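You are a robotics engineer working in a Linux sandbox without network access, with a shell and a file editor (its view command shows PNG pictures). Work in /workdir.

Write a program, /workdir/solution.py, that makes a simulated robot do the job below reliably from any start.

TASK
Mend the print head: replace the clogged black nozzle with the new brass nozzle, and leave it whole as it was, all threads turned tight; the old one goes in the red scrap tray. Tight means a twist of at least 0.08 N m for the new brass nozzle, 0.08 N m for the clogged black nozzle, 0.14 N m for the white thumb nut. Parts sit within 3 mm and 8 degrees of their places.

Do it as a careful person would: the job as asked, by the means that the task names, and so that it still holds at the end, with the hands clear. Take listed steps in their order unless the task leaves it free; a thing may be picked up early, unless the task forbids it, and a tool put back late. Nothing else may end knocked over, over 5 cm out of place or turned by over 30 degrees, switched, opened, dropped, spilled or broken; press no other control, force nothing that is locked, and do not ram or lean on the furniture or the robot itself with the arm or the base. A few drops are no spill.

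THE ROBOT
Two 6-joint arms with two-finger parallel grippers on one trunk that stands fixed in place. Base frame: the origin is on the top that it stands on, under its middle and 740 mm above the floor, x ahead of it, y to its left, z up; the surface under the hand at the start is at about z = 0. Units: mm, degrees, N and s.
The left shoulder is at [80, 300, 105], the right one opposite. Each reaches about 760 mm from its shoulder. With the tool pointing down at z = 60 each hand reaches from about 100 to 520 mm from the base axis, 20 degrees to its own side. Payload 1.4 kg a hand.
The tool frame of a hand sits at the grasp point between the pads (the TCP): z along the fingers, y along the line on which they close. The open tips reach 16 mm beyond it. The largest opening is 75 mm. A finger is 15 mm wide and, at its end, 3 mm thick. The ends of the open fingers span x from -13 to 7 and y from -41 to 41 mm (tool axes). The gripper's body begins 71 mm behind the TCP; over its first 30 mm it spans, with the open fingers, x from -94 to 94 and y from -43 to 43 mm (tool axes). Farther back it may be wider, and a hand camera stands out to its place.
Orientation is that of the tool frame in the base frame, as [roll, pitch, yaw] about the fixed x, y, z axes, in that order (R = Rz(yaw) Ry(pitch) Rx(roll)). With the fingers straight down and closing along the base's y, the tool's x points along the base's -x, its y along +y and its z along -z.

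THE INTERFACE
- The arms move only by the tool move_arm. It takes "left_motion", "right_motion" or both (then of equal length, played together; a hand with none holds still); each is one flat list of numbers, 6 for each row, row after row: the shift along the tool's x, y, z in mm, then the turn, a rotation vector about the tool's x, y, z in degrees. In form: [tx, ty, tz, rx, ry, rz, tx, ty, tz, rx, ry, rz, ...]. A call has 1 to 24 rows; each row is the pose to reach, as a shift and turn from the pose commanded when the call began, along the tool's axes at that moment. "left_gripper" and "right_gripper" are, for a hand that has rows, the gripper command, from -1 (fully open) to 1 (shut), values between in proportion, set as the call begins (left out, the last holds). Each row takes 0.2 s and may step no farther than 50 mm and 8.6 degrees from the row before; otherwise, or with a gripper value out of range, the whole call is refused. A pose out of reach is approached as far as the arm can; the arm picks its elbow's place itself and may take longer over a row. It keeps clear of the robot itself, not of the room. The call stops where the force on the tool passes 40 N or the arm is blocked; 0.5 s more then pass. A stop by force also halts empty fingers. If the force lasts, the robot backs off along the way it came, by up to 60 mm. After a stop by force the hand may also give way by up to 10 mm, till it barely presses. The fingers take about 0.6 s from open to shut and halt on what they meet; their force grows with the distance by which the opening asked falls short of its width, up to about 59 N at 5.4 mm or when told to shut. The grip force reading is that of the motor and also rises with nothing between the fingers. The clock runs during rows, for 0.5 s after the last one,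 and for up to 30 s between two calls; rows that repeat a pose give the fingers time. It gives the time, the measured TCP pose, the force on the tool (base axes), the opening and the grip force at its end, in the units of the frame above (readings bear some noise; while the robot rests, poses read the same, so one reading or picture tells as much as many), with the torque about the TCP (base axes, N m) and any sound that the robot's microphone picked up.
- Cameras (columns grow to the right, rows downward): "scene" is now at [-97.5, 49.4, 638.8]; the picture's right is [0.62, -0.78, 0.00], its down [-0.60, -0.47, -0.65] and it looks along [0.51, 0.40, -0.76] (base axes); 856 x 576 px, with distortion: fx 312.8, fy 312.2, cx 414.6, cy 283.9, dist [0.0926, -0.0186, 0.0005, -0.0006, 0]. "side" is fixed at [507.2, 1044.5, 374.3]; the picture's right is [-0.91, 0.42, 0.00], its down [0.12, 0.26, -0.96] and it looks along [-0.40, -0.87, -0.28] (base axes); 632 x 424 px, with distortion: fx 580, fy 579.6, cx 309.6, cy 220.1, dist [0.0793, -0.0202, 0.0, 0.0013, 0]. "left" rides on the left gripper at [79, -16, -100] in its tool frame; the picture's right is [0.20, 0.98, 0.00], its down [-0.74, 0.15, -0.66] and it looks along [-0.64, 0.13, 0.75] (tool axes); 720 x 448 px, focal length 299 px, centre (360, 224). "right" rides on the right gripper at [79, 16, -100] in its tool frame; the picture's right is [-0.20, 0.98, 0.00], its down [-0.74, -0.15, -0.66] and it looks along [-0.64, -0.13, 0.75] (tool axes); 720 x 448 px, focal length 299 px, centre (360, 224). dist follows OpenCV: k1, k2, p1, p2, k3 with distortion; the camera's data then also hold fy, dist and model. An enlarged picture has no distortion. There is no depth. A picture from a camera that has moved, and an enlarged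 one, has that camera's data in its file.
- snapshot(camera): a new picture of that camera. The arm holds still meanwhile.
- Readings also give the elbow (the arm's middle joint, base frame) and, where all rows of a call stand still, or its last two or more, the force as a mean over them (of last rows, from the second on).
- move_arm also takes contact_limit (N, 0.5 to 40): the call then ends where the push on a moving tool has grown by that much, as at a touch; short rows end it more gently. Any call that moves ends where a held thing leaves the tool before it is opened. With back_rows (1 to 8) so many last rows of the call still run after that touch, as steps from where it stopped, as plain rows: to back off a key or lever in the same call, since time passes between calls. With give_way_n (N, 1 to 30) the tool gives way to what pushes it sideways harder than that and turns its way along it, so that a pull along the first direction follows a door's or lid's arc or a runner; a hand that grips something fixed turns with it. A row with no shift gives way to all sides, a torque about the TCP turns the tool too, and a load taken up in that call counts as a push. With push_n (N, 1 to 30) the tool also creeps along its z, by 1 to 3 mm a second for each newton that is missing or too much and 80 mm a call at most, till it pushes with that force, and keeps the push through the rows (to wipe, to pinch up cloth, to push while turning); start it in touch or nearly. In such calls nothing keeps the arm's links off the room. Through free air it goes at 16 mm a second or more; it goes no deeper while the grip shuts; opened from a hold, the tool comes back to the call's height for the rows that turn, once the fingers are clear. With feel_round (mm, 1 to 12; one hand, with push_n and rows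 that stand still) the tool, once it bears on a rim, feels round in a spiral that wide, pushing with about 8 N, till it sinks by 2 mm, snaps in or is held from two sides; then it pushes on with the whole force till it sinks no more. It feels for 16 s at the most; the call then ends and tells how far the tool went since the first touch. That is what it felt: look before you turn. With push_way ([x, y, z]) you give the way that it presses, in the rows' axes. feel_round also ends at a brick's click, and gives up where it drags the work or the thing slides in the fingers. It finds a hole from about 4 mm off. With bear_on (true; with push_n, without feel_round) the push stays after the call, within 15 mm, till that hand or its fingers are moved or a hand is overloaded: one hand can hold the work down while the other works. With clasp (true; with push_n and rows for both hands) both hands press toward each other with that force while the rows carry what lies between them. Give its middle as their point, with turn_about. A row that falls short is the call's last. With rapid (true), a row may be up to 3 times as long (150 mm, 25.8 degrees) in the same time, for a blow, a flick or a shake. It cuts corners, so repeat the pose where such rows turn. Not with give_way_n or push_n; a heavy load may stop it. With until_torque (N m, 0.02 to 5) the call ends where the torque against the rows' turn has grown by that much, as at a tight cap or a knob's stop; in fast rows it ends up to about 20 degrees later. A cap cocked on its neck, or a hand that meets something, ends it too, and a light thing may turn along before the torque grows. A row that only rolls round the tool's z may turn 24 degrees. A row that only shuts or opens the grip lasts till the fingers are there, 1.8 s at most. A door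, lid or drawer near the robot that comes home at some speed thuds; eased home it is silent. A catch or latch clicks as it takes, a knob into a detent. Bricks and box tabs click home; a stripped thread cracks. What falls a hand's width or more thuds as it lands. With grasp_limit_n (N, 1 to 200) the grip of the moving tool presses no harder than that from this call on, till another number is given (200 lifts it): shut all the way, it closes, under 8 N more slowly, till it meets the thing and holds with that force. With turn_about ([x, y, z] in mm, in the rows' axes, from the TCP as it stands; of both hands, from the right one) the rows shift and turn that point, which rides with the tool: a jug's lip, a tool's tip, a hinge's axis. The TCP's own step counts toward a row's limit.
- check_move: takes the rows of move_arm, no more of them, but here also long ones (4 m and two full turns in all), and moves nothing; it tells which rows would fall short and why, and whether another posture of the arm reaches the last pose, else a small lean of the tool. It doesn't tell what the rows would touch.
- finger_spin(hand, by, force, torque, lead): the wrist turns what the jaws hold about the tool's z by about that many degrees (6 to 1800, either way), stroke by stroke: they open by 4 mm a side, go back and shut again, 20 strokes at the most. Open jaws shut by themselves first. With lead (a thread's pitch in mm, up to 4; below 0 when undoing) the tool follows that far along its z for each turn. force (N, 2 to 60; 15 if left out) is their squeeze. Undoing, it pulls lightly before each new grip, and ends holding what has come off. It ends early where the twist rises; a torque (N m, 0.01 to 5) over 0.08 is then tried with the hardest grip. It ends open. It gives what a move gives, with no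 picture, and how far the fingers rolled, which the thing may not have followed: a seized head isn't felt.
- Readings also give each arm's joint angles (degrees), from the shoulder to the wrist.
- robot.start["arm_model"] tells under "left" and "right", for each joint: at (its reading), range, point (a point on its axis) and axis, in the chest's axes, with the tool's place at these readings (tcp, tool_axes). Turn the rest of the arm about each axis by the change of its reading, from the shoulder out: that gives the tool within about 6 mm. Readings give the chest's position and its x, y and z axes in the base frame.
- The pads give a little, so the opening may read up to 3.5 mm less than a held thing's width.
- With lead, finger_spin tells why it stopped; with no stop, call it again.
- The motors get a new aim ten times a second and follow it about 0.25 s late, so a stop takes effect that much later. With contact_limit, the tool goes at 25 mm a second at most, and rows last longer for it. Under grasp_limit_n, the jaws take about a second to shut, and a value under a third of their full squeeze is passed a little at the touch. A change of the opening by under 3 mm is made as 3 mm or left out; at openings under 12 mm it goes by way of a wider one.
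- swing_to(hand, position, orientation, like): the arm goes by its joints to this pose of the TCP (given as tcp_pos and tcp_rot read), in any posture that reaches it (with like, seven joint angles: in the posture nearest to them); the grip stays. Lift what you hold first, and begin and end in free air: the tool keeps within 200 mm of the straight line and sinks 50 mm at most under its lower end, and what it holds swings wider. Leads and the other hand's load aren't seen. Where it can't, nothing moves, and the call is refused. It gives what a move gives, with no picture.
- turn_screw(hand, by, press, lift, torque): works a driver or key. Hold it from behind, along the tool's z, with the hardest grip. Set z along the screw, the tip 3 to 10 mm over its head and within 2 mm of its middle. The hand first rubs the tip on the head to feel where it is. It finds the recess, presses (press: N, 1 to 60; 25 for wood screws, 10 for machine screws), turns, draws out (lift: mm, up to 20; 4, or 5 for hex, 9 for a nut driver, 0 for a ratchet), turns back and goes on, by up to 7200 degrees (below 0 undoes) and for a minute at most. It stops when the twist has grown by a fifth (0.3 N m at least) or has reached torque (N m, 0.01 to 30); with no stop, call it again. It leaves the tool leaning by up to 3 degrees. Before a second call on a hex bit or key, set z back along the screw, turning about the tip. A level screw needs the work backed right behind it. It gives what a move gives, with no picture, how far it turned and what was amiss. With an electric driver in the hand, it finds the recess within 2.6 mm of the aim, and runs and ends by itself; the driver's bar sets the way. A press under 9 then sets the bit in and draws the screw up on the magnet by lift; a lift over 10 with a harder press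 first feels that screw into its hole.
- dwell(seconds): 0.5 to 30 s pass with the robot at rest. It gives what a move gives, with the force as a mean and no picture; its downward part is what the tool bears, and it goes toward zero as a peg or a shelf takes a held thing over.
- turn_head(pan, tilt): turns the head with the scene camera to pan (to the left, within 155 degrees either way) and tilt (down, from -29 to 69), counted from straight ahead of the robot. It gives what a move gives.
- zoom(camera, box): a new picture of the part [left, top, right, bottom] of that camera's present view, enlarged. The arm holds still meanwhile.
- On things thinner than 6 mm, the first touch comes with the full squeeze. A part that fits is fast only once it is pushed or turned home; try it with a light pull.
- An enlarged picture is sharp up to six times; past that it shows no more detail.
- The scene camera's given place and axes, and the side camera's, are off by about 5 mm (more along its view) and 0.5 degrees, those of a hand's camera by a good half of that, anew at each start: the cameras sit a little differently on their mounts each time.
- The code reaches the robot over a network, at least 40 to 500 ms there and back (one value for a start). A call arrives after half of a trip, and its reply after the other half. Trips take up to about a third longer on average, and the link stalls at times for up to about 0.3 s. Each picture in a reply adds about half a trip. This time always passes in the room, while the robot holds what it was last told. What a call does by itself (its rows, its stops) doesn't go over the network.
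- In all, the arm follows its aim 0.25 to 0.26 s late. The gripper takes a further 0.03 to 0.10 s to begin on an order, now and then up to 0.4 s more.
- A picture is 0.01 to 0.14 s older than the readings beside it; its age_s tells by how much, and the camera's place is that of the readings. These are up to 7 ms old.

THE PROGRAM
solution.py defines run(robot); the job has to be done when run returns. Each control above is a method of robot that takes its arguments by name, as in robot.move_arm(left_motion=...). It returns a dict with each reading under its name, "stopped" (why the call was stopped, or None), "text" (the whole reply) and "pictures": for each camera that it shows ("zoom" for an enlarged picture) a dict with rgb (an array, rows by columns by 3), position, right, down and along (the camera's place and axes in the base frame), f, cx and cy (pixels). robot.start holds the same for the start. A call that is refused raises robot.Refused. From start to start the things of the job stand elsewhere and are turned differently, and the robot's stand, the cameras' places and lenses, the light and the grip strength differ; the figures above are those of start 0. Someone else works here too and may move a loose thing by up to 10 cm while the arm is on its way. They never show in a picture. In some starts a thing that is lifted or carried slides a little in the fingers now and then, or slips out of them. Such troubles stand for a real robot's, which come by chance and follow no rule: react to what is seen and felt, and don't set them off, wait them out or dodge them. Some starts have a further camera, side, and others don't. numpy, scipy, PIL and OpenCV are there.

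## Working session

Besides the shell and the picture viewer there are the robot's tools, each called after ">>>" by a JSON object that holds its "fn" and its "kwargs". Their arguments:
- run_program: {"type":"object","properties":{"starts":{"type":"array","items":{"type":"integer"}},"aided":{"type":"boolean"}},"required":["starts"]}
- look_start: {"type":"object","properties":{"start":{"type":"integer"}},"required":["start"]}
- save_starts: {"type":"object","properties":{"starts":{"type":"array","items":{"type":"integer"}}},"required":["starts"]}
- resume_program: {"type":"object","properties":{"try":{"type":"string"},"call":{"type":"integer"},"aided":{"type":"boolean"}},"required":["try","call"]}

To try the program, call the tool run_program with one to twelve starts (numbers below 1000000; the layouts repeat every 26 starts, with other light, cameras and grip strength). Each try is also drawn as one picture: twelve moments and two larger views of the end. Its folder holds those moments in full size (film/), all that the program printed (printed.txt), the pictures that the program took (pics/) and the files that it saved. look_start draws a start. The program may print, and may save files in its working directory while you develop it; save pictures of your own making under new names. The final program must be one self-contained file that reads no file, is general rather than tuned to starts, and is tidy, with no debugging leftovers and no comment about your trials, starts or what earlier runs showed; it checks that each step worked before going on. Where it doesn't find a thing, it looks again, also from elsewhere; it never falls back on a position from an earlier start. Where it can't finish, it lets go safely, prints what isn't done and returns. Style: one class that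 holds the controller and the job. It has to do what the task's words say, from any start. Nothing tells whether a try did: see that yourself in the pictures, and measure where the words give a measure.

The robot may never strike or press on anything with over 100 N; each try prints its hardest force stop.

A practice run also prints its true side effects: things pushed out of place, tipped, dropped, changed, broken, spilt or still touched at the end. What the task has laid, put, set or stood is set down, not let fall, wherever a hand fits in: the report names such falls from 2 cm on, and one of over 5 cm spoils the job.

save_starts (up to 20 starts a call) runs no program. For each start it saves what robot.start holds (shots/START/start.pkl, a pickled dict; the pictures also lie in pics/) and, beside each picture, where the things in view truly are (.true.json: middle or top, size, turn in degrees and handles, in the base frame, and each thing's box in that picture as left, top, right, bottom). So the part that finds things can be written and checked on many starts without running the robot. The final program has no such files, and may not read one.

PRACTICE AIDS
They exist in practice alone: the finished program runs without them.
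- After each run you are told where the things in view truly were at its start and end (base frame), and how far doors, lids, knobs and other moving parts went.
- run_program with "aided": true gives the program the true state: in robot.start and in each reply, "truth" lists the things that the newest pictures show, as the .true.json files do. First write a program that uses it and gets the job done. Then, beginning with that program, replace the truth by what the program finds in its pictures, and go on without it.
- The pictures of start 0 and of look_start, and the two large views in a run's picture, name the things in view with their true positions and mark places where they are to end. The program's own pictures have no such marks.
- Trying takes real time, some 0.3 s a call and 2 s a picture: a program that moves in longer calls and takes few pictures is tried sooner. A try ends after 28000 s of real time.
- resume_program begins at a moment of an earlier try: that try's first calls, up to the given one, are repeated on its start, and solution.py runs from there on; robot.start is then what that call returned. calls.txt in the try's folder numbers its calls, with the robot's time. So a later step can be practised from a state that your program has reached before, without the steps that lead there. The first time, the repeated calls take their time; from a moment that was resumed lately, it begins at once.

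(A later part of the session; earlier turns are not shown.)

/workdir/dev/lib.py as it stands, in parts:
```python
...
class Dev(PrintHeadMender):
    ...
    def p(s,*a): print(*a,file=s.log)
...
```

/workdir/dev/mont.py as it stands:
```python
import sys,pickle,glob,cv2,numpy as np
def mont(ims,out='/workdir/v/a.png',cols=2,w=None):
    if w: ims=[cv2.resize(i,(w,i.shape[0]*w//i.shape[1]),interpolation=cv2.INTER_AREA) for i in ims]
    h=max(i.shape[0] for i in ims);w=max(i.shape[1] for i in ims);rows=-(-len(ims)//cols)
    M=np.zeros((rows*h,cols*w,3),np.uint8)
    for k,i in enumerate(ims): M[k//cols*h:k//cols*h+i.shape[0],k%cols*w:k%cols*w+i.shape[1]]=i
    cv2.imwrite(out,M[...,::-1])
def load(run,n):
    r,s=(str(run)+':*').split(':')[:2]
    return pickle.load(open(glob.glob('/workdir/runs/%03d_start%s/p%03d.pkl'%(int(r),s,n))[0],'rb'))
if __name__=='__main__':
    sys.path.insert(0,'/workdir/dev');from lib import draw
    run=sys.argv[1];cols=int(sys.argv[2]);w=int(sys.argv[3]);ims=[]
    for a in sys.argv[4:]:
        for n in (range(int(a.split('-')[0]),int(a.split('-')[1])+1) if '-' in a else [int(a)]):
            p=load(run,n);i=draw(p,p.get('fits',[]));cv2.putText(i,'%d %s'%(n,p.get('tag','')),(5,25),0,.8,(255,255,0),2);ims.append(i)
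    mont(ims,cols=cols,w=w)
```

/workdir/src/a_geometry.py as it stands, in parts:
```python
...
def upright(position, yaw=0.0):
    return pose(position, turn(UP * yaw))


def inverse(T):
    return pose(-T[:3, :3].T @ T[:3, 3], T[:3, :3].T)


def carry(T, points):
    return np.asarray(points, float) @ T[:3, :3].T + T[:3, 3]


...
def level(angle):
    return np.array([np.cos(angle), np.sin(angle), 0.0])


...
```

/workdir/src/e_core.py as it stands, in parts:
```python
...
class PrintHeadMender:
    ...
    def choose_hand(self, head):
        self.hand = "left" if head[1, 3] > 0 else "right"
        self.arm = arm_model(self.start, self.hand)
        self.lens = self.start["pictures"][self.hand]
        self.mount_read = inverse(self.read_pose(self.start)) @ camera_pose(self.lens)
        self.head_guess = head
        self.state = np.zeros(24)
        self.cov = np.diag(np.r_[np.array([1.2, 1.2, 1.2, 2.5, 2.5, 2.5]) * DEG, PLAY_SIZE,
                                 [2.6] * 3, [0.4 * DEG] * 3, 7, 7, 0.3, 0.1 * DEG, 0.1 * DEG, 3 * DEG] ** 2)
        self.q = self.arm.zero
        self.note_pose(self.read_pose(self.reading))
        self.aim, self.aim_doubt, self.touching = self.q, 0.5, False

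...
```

```bash
cd /workdir && dev/lg | grep -v -e "{'gripper" -e 'pic' | cut -c1-120 | awk 'NR%2==0'
```

```text
#329 484s/75 9r {'rapid': True} -> p [-2.4 -0.4 96.2] z [-0.3 0 ] j6 16 F [5.2 -0.2 1.7] Tz -0.06 w 30.4 0.0
#332 489s/79 7r -> p [1 0.2 97.3] z [0.2 0 ] j6 4 F [2.6 2.1 1.9] Tz 0.02 w 30.4 0.1
#334 491s/81 2r -> p [0.8 -0.3 96.5] z [0.2 -0.1] j6 3 F [-3.8 -1 0.1] Tz 0.12 w 16.8 19.6
#336 493s/83 2r -> p [1.1 -0.1 96.5] z [0 0.1] j6 3 F [4.2 1.1 6 ] Tz 0.15 w 16.8 19.0
#338 495s/85 2r -> p [0.8 0 96.4] z [0.1 0.2] j6 1 F [-2 0.9 1.2] Tz 0.19 w 16.8 19.7
#340 497s/87 2r -> p [0.7 0.1 96.3] z [0 0] j6 -1 F [-2.9 0.7 1 ] Tz 0.23 w 16.8 19.2
#342 499s/89 2r -> p [0.7 0.3 96.3] z [0 0] j6 -2 F [-1.9 -0.2 2.3] Tz 0.24 w 16.8 19.1
#346 504s/92 9r -> p [-1 -1.1 97.8] z [0.2 -0.2] j6 -79 F [0.1 1 2 ] Tz 0.01 w 30.0 0.1
#348 508s/94 1r {'grasp_limit_n': 20, 'gripper': 1.0} -> p [0.3 1.6 96.5] z [0.1 -0.1] j6 -77 F [-1.5 1.7 1.8] Tz -0.02 
#350 509s/95 2r -> p [0.4 1.5 96.6] z [0 0] j6 -77 F [3.4 -0.3 6.2] Tz 0.06 w 16.8 19.7
#352 511s/96 2r -> p [0.3 1.3 96.6] z [-0.1 0.1] j6 -78 F [3.8 -0.7 5.3] Tz 0.19 w 16.8 19.9
#354 513s/98 2r -> p [-0.3 0.7 96.2] z [-0.2 0.3] j6 -81 F [-3.2 -1.3 1.4] Tz 0.17 w 16.8 19.7
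#356 515s/99 2r -> p [0 0.9 96.4] z [-0.2 0.2] j6 -82 F [2.3 -0.9 5.1] Tz 0.19 w 16.8 19.7
#359 520s/102 8r {'rapid': True} -> p [-1.5 -1.8 96.8] z [0 -0.2] j6 14 F [4.7 0.2 1.1] Tz -0.06 w 30.0 0.0
#362 524s/105 7r -> p [-0.6 -0.9 96.1] z [-0.1 0 ] j6 3 F [0.5 -0.2 2.5] Tz 0.05 w 30.0 0.0
#364 526s/107 2r -> p [-0.1 0.3 95.8] z [0.1 0.1] j6 3 F [-4.5 -0.6 -1 ] Tz 0.02 w 16.8 36.3
#366 528s/108 2r -> p [0.2 0.5 95.7] z [-0.1 0.1] j6 3 F [5.2 1 5.3] Tz 0.21 w 16.8 36.5
#368 530s/110 2r -> p [-0.4 -0.1 95.8] z [0 0.1] j6 1 F [-1.3 -2.2 -0.3] Tz 0.2 w 16.8 37.1
#370 532s/112 2r -> p [0.1 0.5 95.7] z [0 -0.1] j6 -1 F [-5.6 0.9 -0.2] Tz 0.21 w 16.8 36.8
#372 534s/114 2r -> p [0.1 0.5 95.9] z [-0.1 0 ] j6 -2 F [6.3 1.9 1.7] Tz 0.23 w 16.8 36.8
#376 540s/117 8r -> p [2.1 -0.4 98.5] z [0.1 0 ] j6 86 F [-0.9 0.8 2.3] Tz 0.04 w 29.6 0.0
#378 543s/119 1r {'grasp_limit_n': 40, 'gripper': 1.0} -> p [0 -0.4 94.3] z [0.3 0 ] j6 83 F [5.7 3.3 3 ] Tz -0.12 w 20.
#380 545s/120 2r -> p [0.1 -0.4 94.2] z [0.1 -0.1] j6 83 F [4.2 1.9 1.9] Tz 0.08 w 20.0 40.8
#382 547s/121 2r -> p [0.1 0 94.1] z [0.4 -0.3] j6 83 F [-5.3 0.3 -0.3] Tz 0.54 w 20.0 41.1
#384 549s/122 2r -> p [-0.2 0.1 94.3] z [0.7 -0.5] j6 82 F [-6.5 -3.3 -0.6] Tz 0.74 w 20.0 41.4
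#386 551s/124 2r -> p [0.1 0.1 94.4] z [0.4 -0.6] j6 82 F [-5 -1.8 0 ] Tz 0.85 w 20.0 41.3
```

```bash
cd /workdir
python3 - <<'E'
import sys;sys.path.insert(0,'dev')
from mont import *
ims=[]
for n in (1,2,4,7,12,17,18,19,20,24,11,8):
    s=pickle.load(open('shots/%d/start.pkl'%n,'rb'));i=s['pictures']['scene']['rgb'].copy();cv2.putText(i,str(n),(5,35),0,1.2,(255,255,0),3);ims.append(i)
mont(ims,cols=3,w=600)
E
```

```text
(no output)
```

View /workdir/v/a.png

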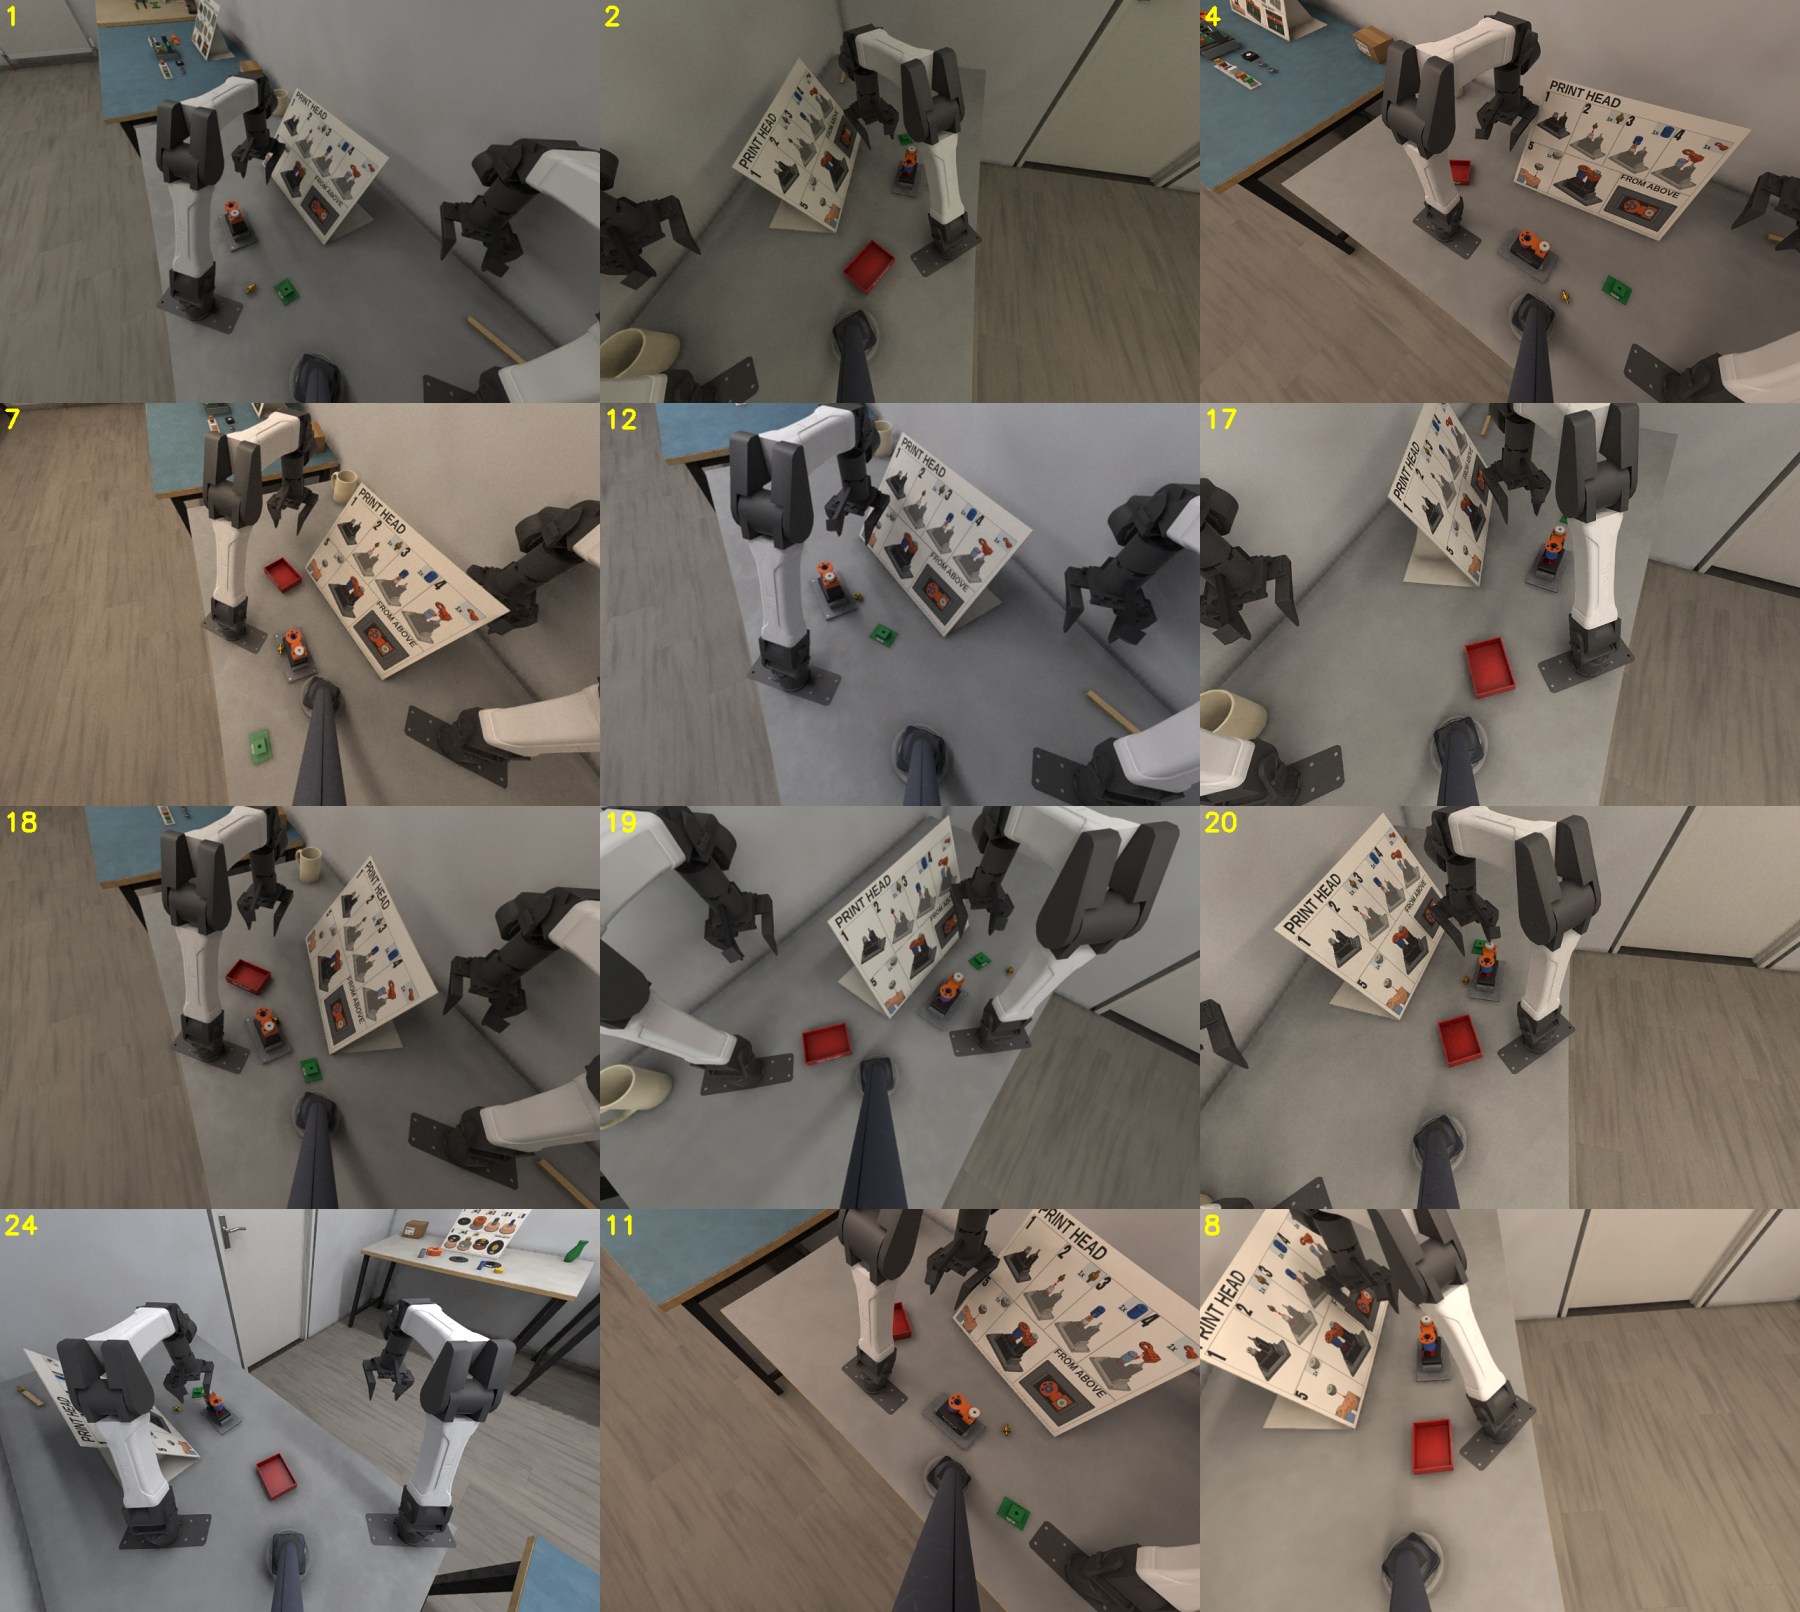

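```bash
cd /workdir && cat > dev/truth.py <<'E'
import json,glob,pickle,numpy as np
def truth(n):
    T={}
    for f in sorted(glob.glob('/workdir/shots/%d/pics/*.true.json'%n)):
        for t in json.load(open(f))['things']: T.setdefault(t['name'],t)
    return T
def start(n): return pickle.load(open('/workdir/shots/%d/start.pkl'%n,'rb'))
E
cd dev; python3 - <<'E'
from lib import *;from truth import *
for n in range(26):
    T=truth(n);o=T['clogged black nozzle'];H=upright(o['centre'][:2]+[0],o['yaw']*DEG);I=inverse(H);L=['%2d'%n]
    for k,a in (('new brass nozzle','noz'),('red scrap tray','tray'),('nozzle stand','stand'),('print head leaflet','leaf'),('brass brush','brush'),('mug','mug')):
        if k in T: p=carry(I,T[k]['centre']);L.append('%s %4.0f %4.0f%s a%4.0f'%(a,p[0],p[1],' z%2.0f'%p[2] if a=='noz' else '',(T[k]['yaw']-o['yaw']+180)%360-180))
    b=carry(I,[60,300*np.sign(H[1,3]),0]);m=carry(I,[0,0,0]);L.append('base %4.0f %4.0f mast %4.0f %4.0f'%(b[0],b[1],m[0],m[1]))
    print(' |'.join(L),[k for k in T if k not in('new brass nozzle','red scrap tray','nozzle stand','print head leaflet','brass brush','mug','fan duct','heater sock','white thumb nut','clogged black nozzle','red scrap tray inside')] or '')
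E
```

```text
 0 |noz   52   90 z 9 a -90 |tray -288  -57 a  11 |leaf  -20  260 a   9 |brush  564  414 a  12 |base  -11 -149 mast  244   21 
 1 |noz  209  -27 z 9 a 113 |tray -262  -73 a -10 |stand  253   51 a   7 |leaf  -33  289 a   3 |brush  564  415 a  12 |base  190 -148 mast  444   21 
 2 |noz   -6  -82 z 9 a  83 |tray -302   39 a -26 |stand  197   47 a  31 |leaf  -33  282 a   7 |mug -585  404 a-160 |base -202 -149 mast -456   21 
 3 |noz  116  -93 z 9 a -87 |tray -170  -37 a -19 |stand  138   36 a -11 |leaf  -59  294 a  18 |brush  564  414 a  12 |base  -11 -149 mast  244   21 
 4 |noz  138  -39 z 9 a 137 |tray -314   93 a  32 |stand  232   49 a  -1 |leaf   55  300 a   7 |brush  564  415 a  12 |base -206  -69 mast   94 -129 
 5 |noz   18  -93 z 9 a 113 |tray -331  -18 a  -5 |stand  197 -117 a  32 |leaf   88  259 a  -4 |mug -585  404 a-160 |base -202 -149 mast -456   21 Traceback (most recent call last):
  File "<stdin>", line 3, in <module>
KeyError: 'clogged black nozzle'
```

```bash
cd /workdir/dev; cat >> truth.py <<'E'
def head_true(n):
    from lib import upright,DEG,level
    o=truth(n)['fan duct'];return upright(np.r_[o['centre'][:2],0]-17*level(o['yaw']*DEG),o['yaw']*DEG)
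E
python3 - <<'E'
from lib import *;from truth import *
for n in range(6,26):
    T=truth(n);o=T['fan duct'];H=head_true(n);I=inverse(H);L=['%2d'%n]
    for k,a in (('new brass nozzle','noz'),('red scrap tray','tray'),('nozzle stand','stand'),('print head leaflet','leaf'),('brass brush','brush'),('mug','mug')):
        if k in T: p=carry(I,T[k]['centre']);L.append('%s %.0f %.0f%s a%.0f'%(a,p[0],p[1],' z%.0f'%p[2] if a=='noz' else '',(T[k]['yaw']-o['yaw']+180)%360-180))
    b=carry(I,[60,300*np.sign(H[1,3]),0]);m=carry(I,[0,0,0]);L.append('base %.0f %.0f mast %.0f %.0f'%(b[0],b[1],m[0],m[1]))
    print('|'.join(L))
E
```

```text
 6|noz 217 62 z9 a136|tray -306 30 a1|stand 239 -92 a20|leaf -25 253 a13|mug -585 404 a-160|base -201 -149 mast -456 21
 7|noz -4 -34 z17 a-18|tray -252 47 a18|leaf -71 258 a9|mug -586 405 a-160|base -110 -148 mast 144 21
 8|noz 214 42 z9 a18|tray -235 -3 a2|stand 210 -63 a-10|leaf 43 243 a-6|mug -585 404 a-160|base -201 -149 mast -456 21
 9|noz 139 31 z9 a17|tray -189 30 a-12|stand 155 -26 a5|leaf -33 240 a-4|brush 564 414 a12|base -11 -149 mast 244 21
10|noz 216 151 z9 a172|tray -72 91 a-6|leaf 43 301 a1|base -11 -149 mast 244 21
11|noz 122 68 z9 a-56|tray -305 104 a-31|stand 241 -74 a11|leaf 32 282 a-15|brush 564 415 a12|mug -586 405 a-160|base -206 -69 mast 94 -129
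12|noz 54 57 z10 a114|tray -223 -85 a-1|stand 181 71 a33|leaf 31 269 a7|brush 564 415 a12|base 190 -148 mast 444 21
13|noz 110 -101 z9 a28|tray -309 -56 a32|stand 143 13 a5|leaf -54 239 a-15|base -11 -149 mast 244 21
14|noz -112 -49 z9 a-55|tray -226 13 a-30|stand 175 -35 a3|leaf -11 242 a5|brush 564 415 a12|base 190 -148 mast 444 21
15|noz -16 98 z9 a56|tray -239 34 a-20|stand 226 -12 a-30|leaf -56 292 a2|brush 564 415 a12|base 190 -148 mast 444 21
16|noz 240 3 z9 a-22|tray -279 -30 a30|stand 146 36 a-35|leaf -64 256 a8|brush 564 415 a12|base 190 -148 mast 444 21
17|noz 85 -92 z9 a-40|tray -298 33 a38|stand 212 -0 a-5|leaf 57 294 a17|mug -585 404 a-160|base -201 -149 mast -456 21
18|noz -16 35 z17 a-141|tray -185 16 a38|stand 145 63 a-10|leaf -42 278 a-17|brush 564 414 a12|base -11 -149 mast 244 21
19|noz 220 -98 z9 a12|tray -265 175 a-38|stand 205 -11 a-17|leaf 97 183 a-1|mug -586 405 a-160|base -1 -148 mast -256 21
20|noz -5 59 z9 a-177|tray -185 36 a27|stand 130 42 a-2|leaf 68 273 a-6|mug -586 405 a-160|base -151 -148 mast -406 21
21|noz 91 100 z9 a-166|tray -87 74 a16|stand 82 -130 a-24|leaf 52 284 a10|mug -585 404 a-160|base -201 -149 mast -456 21
22|noz 242 0 z9 a-110|tray -245 115 a-1|stand 102 -85 a-4|leaf 74 261 a-16|mug -585 404 a-160|base -201 -149 mast -456 21
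23|noz 154 82 z9 a8|tray -307 21 a40|stand 260 42 a16|leaf 33 267 a10|mug -585 404 a-160|base -201 -149 mast -456 21
24|noz 153 91 z9 a-162|tray -294 13 a-17|stand 181 -10 a-36|leaf 127 233 a1|base -201 291 mast -456 121
25|noz 202 -136 z9 a78|tray -294 40 a37|stand 98 -80 a26|leaf 10 194 a5|mug -585 404 a-160|base -201 -149 mast -456 21
```

```bash
cd /workdir
ls runs/007_start1/ runs/008_start1/ runs/008_start1/pics; python3 - <<'E'
import sys;sys.path.insert(0,'dev')
from mont import *
import glob
P=[load('7:1',n)['rgb'] for n in (0,2,4)]+[load('8:1',n)['rgb'] for n in (0,)]
mont(P,cols=2,w=632)
print(load('7:1',0).keys())
E
```

```text
runs/007_start1/:
calls.txt
film
film.png
p000.pkl
p001.pkl
p002.pkl
p003.pkl
p004.pkl
p005.pkl
p006.pkl
p007.pkl
p008.pkl
p009.pkl
p010.pkl
p011.pkl
p012.pkl
p013.pkl
p014.pkl
p015.pkl
p016.pkl
p017.pkl
p018.pkl
p019.pkl
p020.pkl
pics
printed.txt
solution.py

runs/008_start1/:
calls.txt
film
film.png
p000.pkl
p001.pkl
p002.pkl
p003.pkl
pics
printed.txt
solution.py

runs/008_start1/pics:
000_left.json
000_left.png
000_right.json
000_right.png
000_scene.json
000_scene.png
000_side.json
000_side.png
003_zoom.json
003_zoom.png
006_zoom.json
006_zoom.png
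008_zoom.json
008_zoom.png
011_zoom.json
011_zoom.png
dict_keys(['position', 'right', 'down', 'along', 'f', 'cx', 'cy', 'age_s', 'rgb', 'cam', 'box', 'tcp', 'q', 'width', 'hand', 'truth', 'tag', 'force'])
```

View /workdir/v/a.png

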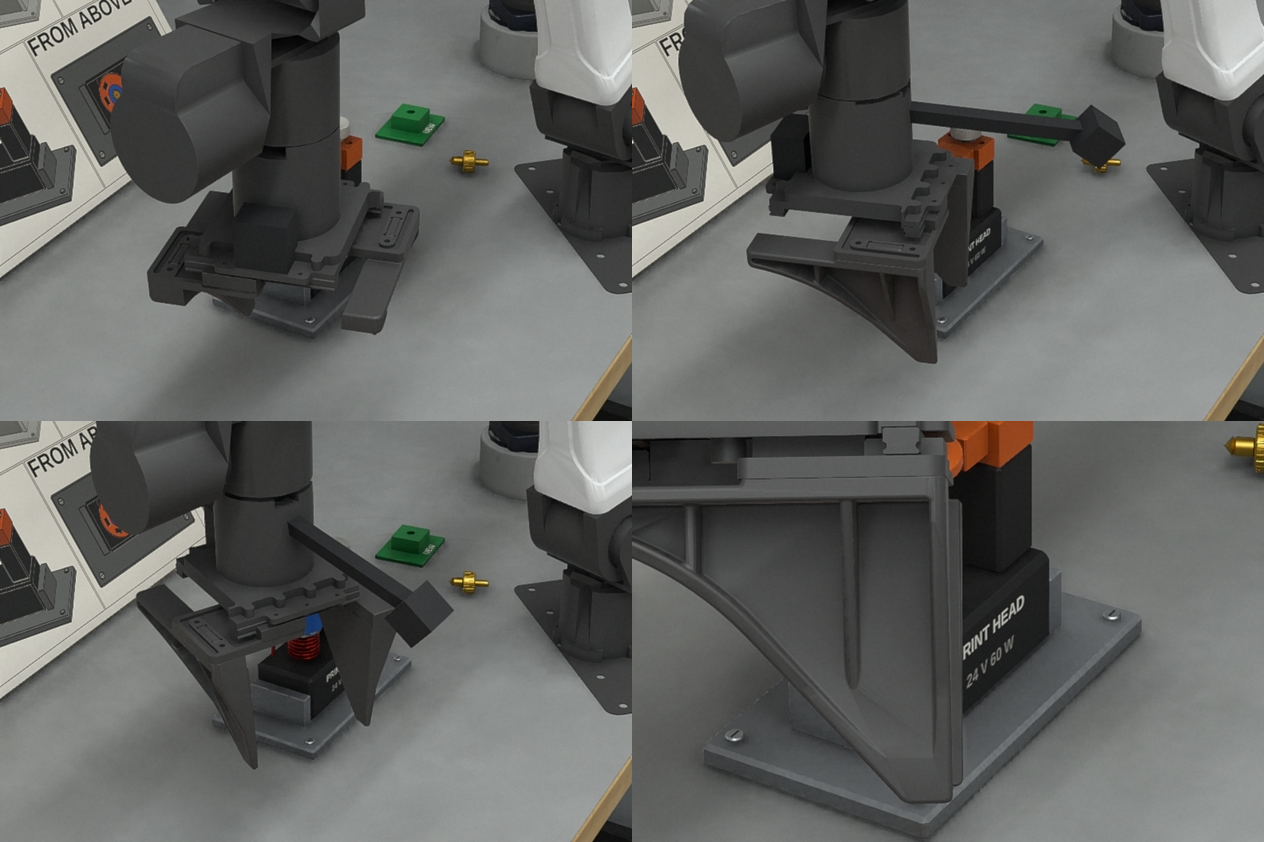

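```bash
cd /workdir; ls; ls src dev; wc -l src/*.py
```

```text
dev
pics
runs
shots
solution.py
src
start0
v
dev:
D.pkl
D2.pkl
__pycache__
dim2.py
dimfit.py
fits.pkl
h.py
kin.py
lg
lib.py
model.py
mont.py
plot.py
t1.py
t10.py
t2.py
t3.py
t4.py
t5.py
t6.py
t7.py
t8.py
t9.py
tri.py
truth.py
vis.py

src:
a_geometry.py
b_solids.py
c_vision.py
d_arm.py
e_core.py
   75 src/a_geometry.py
   83 src/b_solids.py
  162 src/c_vision.py
   55 src/d_arm.py
  221 src/e_core.py
  596 total
```

```bash
cd /workdir; cat src/a_geometry.py src/b_solids.py
```

```text
from types import SimpleNamespace as Bag

import cv2
import numpy as np
from scipy.spatial import ConvexHull
from scipy.spatial.transform import Rotation

DEG = np.pi / 180
UP = np.array([0.0, 0.0, 1.0])


# ---------------------------------------------------------------- poses (4 x 4, mm)

def unit(v):
    return v / np.maximum(np.linalg.norm(v, axis=-1, keepdims=True), 1e-12)


def turn(vector):
    return Rotation.from_rotvec(vector).as_matrix()


def pose(position=(0, 0, 0), axes=np.eye(3)):
    T = np.eye(4)
    T[:3, :3], T[:3, 3] = axes, position
    return T


def upright(position, yaw=0.0):
    return pose(position, turn(UP * yaw))


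def inverse(T):
    return pose(-T[:3, :3].T @ T[:3, 3], T[:3, :3].T)


def carry(T, points):
    return np.asarray(points, float) @ T[:3, :3].T + T[:3, 3]


def nudge(T, step):
    """T shifted by step[:3] and turned by step[3:] in its own axes."""
    return T @ pose(step[:3], turn(step[3:]))


def offset(A, B):
    """The step that nudges A to B."""
    D = inverse(A) @ B
    return np.r_[D[:3, 3], Rotation.from_matrix(D[:3, :3]).as_rotvec()]


def shifted(T, shift):
    return pose(T[:3, 3] + shift, T[:3, :3])


def heading(v):
    return np.arctan2(v[1], v[0])


def level(angle):
    return np.array([np.cos(angle), np.sin(angle), 0.0])


def angle_between(a, b):
    return np.arccos(np.clip(unit(a) @ unit(b), -1, 1))


def pointing_down(position, yaw):
    """Tool pose with the fingers straight down and the camera towards yaw."""
    return pose(position, np.c_[level(yaw), level(yaw - np.pi / 2), -UP])


def spread(mm, degrees):
    """Covariance of a pose from its deviations along and about its own axes."""
    return np.diag(np.r_[np.ones(3) * mm, np.ones(3) * degrees * DEG] ** 2 + 1e-10)


# ---------------------------------------------------------------- shapes of the things

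GREY, BLACK, WHITE, STEEL = (120, 118, 115), (40, 39, 38), (185, 182, 178), (112, 112, 116)
ORANGE, BLUE, RED, GREEN = (200, 88, 35), (30, 75, 150), (140, 25, 25), (25, 110, 50)
BRASS, ALLOY, SOOT = (165, 120, 30), (165, 165, 165), (42, 35, 30)


def solid(points, colour, weight=1.0):
    """A convex body; weight tells how much its edges count in a picture."""
    hull = ConvexHull(np.asarray(points, float))
    normals = hull.equations[:, :3]
    edges = [[*hull.points[np.delete(corners, k)], normals[i], normals[j]]
             for i, (corners, near) in enumerate(zip(hull.simplices, hull.neighbors))
             for k, j in enumerate(near) if j > i and normals[i] @ normals[j] < 0.99999]
    centre = hull.points.mean(0)
    return Bag(points=hull.points, planes=np.unique(hull.equations.round(6) + 0.0, axis=0),
               edges=np.array(edges), tone=np.log(np.array(colour) + 10.0), weight=weight,
               centre=centre, radius=np.linalg.norm(hull.points - centre, axis=1).max())


def box(x, y, z, colour, weight=1.0, chamfer=0.0):
    cuts = chamfer * (1 - np.eye(3))
    return solid([(x[i] + c[0] * (1 - 2 * i), y[j] + c[1] * (1 - 2 * j), z[k] + c[2] * (1 - 2 * k))
                  for i in (0, 1) for j in (0, 1) for k in (0, 1) for c in cuts], colour, weight)


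def lathe(profile, colour, at=(0, 0), weight=1.0, sides=36):
    a = np.arange(sides) * 2 * np.pi / sides
    return solid(np.vstack([np.c_[at[0] + r * np.cos(a), at[1] + r * np.sin(a), np.full(sides, z)]
                            for r, z in profile]), colour, weight)


def rod(radius, z, colour, at=(0, 0), weight=1.0, sides=36):
    return lathe([(radius, z[0]), (radius, z[1])], colour, at, weight, sides)


def fingers(opening):
    """The two fingers in the tool's frame."""
    pad = [(x, y + thick, z) for thick in (0, 2)
           for x, y, z in ((4.8, -0.3, 13), (-6, -0.3, 13), (4.8, 1.5, -36), (-47.5, 1.5, -36))]
    tip = [(x, y, z) for x, z in ((5.15, 14.3), (6.4, 13), (-5.8, 14.3)) for y in (0.2, 2.55)]
    knee = [(x, y, -12.4) for x in (6.4, -28.2) for y in (0.8, 7)]
    root = [(x, y, -36) for x in (6.4, -46.8) for y in (1.4, 16.6)]
    foot = [(x, y, -70) for x in (6.4, -95) for y in (-2, 26)]
    return [solid([(x, side * (opening / 2 + y), z) for x, y, z in points], BLACK, weight)
            for side in (-1, 1)
            for points, weight in ((pad, 1), (tip + knee, 1), (knee + root, 1), (root + foot, 0))]


# The print head's frame lies on the table under the nozzle, with x towards the stud.
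STUD = np.array([42.0, 0.0, 0.0])
HEAD = [box((-54.3, 82), (-40.9, 40.9), (0, 9.8), STEEL, 0.7),
        box((-27.2, 54.8), (-22.8, 22.8), (7.4, 42.4), BLACK, chamfer=2.4),
        box((-35.3, -27.5), (-21.8, 21.8), (9.8, 30.4), STEEL),
        box((55.1, 62.7), (-21.8, 21.8), (9.8, 30.4), STEEL),
        box((31, 53), (-17, 17), (40, 82), BLACK, chamfer=1.5),
        lathe([(3.05, 82), (3.05, 105.6), (2, 107)], ALLOY, STUD, 2, 24),
        *[lathe([(2.05, 82), (2.05, 87), (1.1, 88)], ALLOY, (42, y), 1, 16) for y in (-12, 12)],
        rod(11, (42.4, 64), RED, weight=0), rod(13, (64, 65.5), ALLOY), 
        lathe([(10, 65.5), (10, 79.3), (9.3, 80)], ALLOY),
        *[rod(3.2, (9.8, 11), STEEL, (x, y), 2, 16) for x in (-48, 76) for y in (-34, 34)]]

# Each part's frame lies at the middle of the place where it is gripped.
NUT = [rod(11, (-4.3, 4.5), GREY), rod(3.15, (3, 4.55), (60, 58, 55), sides=20)]
DUCT = [rod(19, (4, 8), ORANGE, (-42, 0)), rod(8.5, (7, 8.05), (30, 40, 70), (-42, 0)),
        box((-25.1, -11.6), (-12.9, 12.9), (-4.2, 8), ORANGE),
        box((-10.9, 10.9), (-16.9, 16.9), (-8, 8), ORANGE),
        *[rod(r, (7, 8.05), (70, 35, 20), (0, y), sides=16) for r, y in ((2.4, -12), (3.5, 0), (2.4, 12))],
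        *[solid(carry(upright((-42, 0, 0), a * DEG),
                      [(x, y, z) for x in (11.4, 14.9) for y in (-3.25, 3.25) for z in (7, 8.05)]), BLACK)
          for a in (120.5, 180, 239.5)]]
SOCK = [rod(14, (-19, 8), BLUE), rod(4.4, (7, 8.05), (15, 20, 35), sides=20)]
NEW_NOZZLE, OLD_NOZZLE = ([lathe([(8.5, -5), (9.1, -4.4), (9.1, 4.4), (8.5, 5)], colour),
                           lathe([(2.2, -16), (3, -15), (3, -5)], colour, sides=20),
                           lathe([(3.9, 5), (3.9, 13), (0.6, 17)], colour, sides=20)] for colour in (BRASS, SOOT))


def moved(body, T):
    planes = body.planes @ inverse(T)
    edges = np.concatenate([carry(T, body.edges[:, :2]), body.edges[:, 2:] @ T[:3, :3].T], 1)
    return Bag(**{**vars(body), "points": carry(T, body.points), "centre": carry(T, body.centre),
                  "planes": planes, "edges": edges})
```

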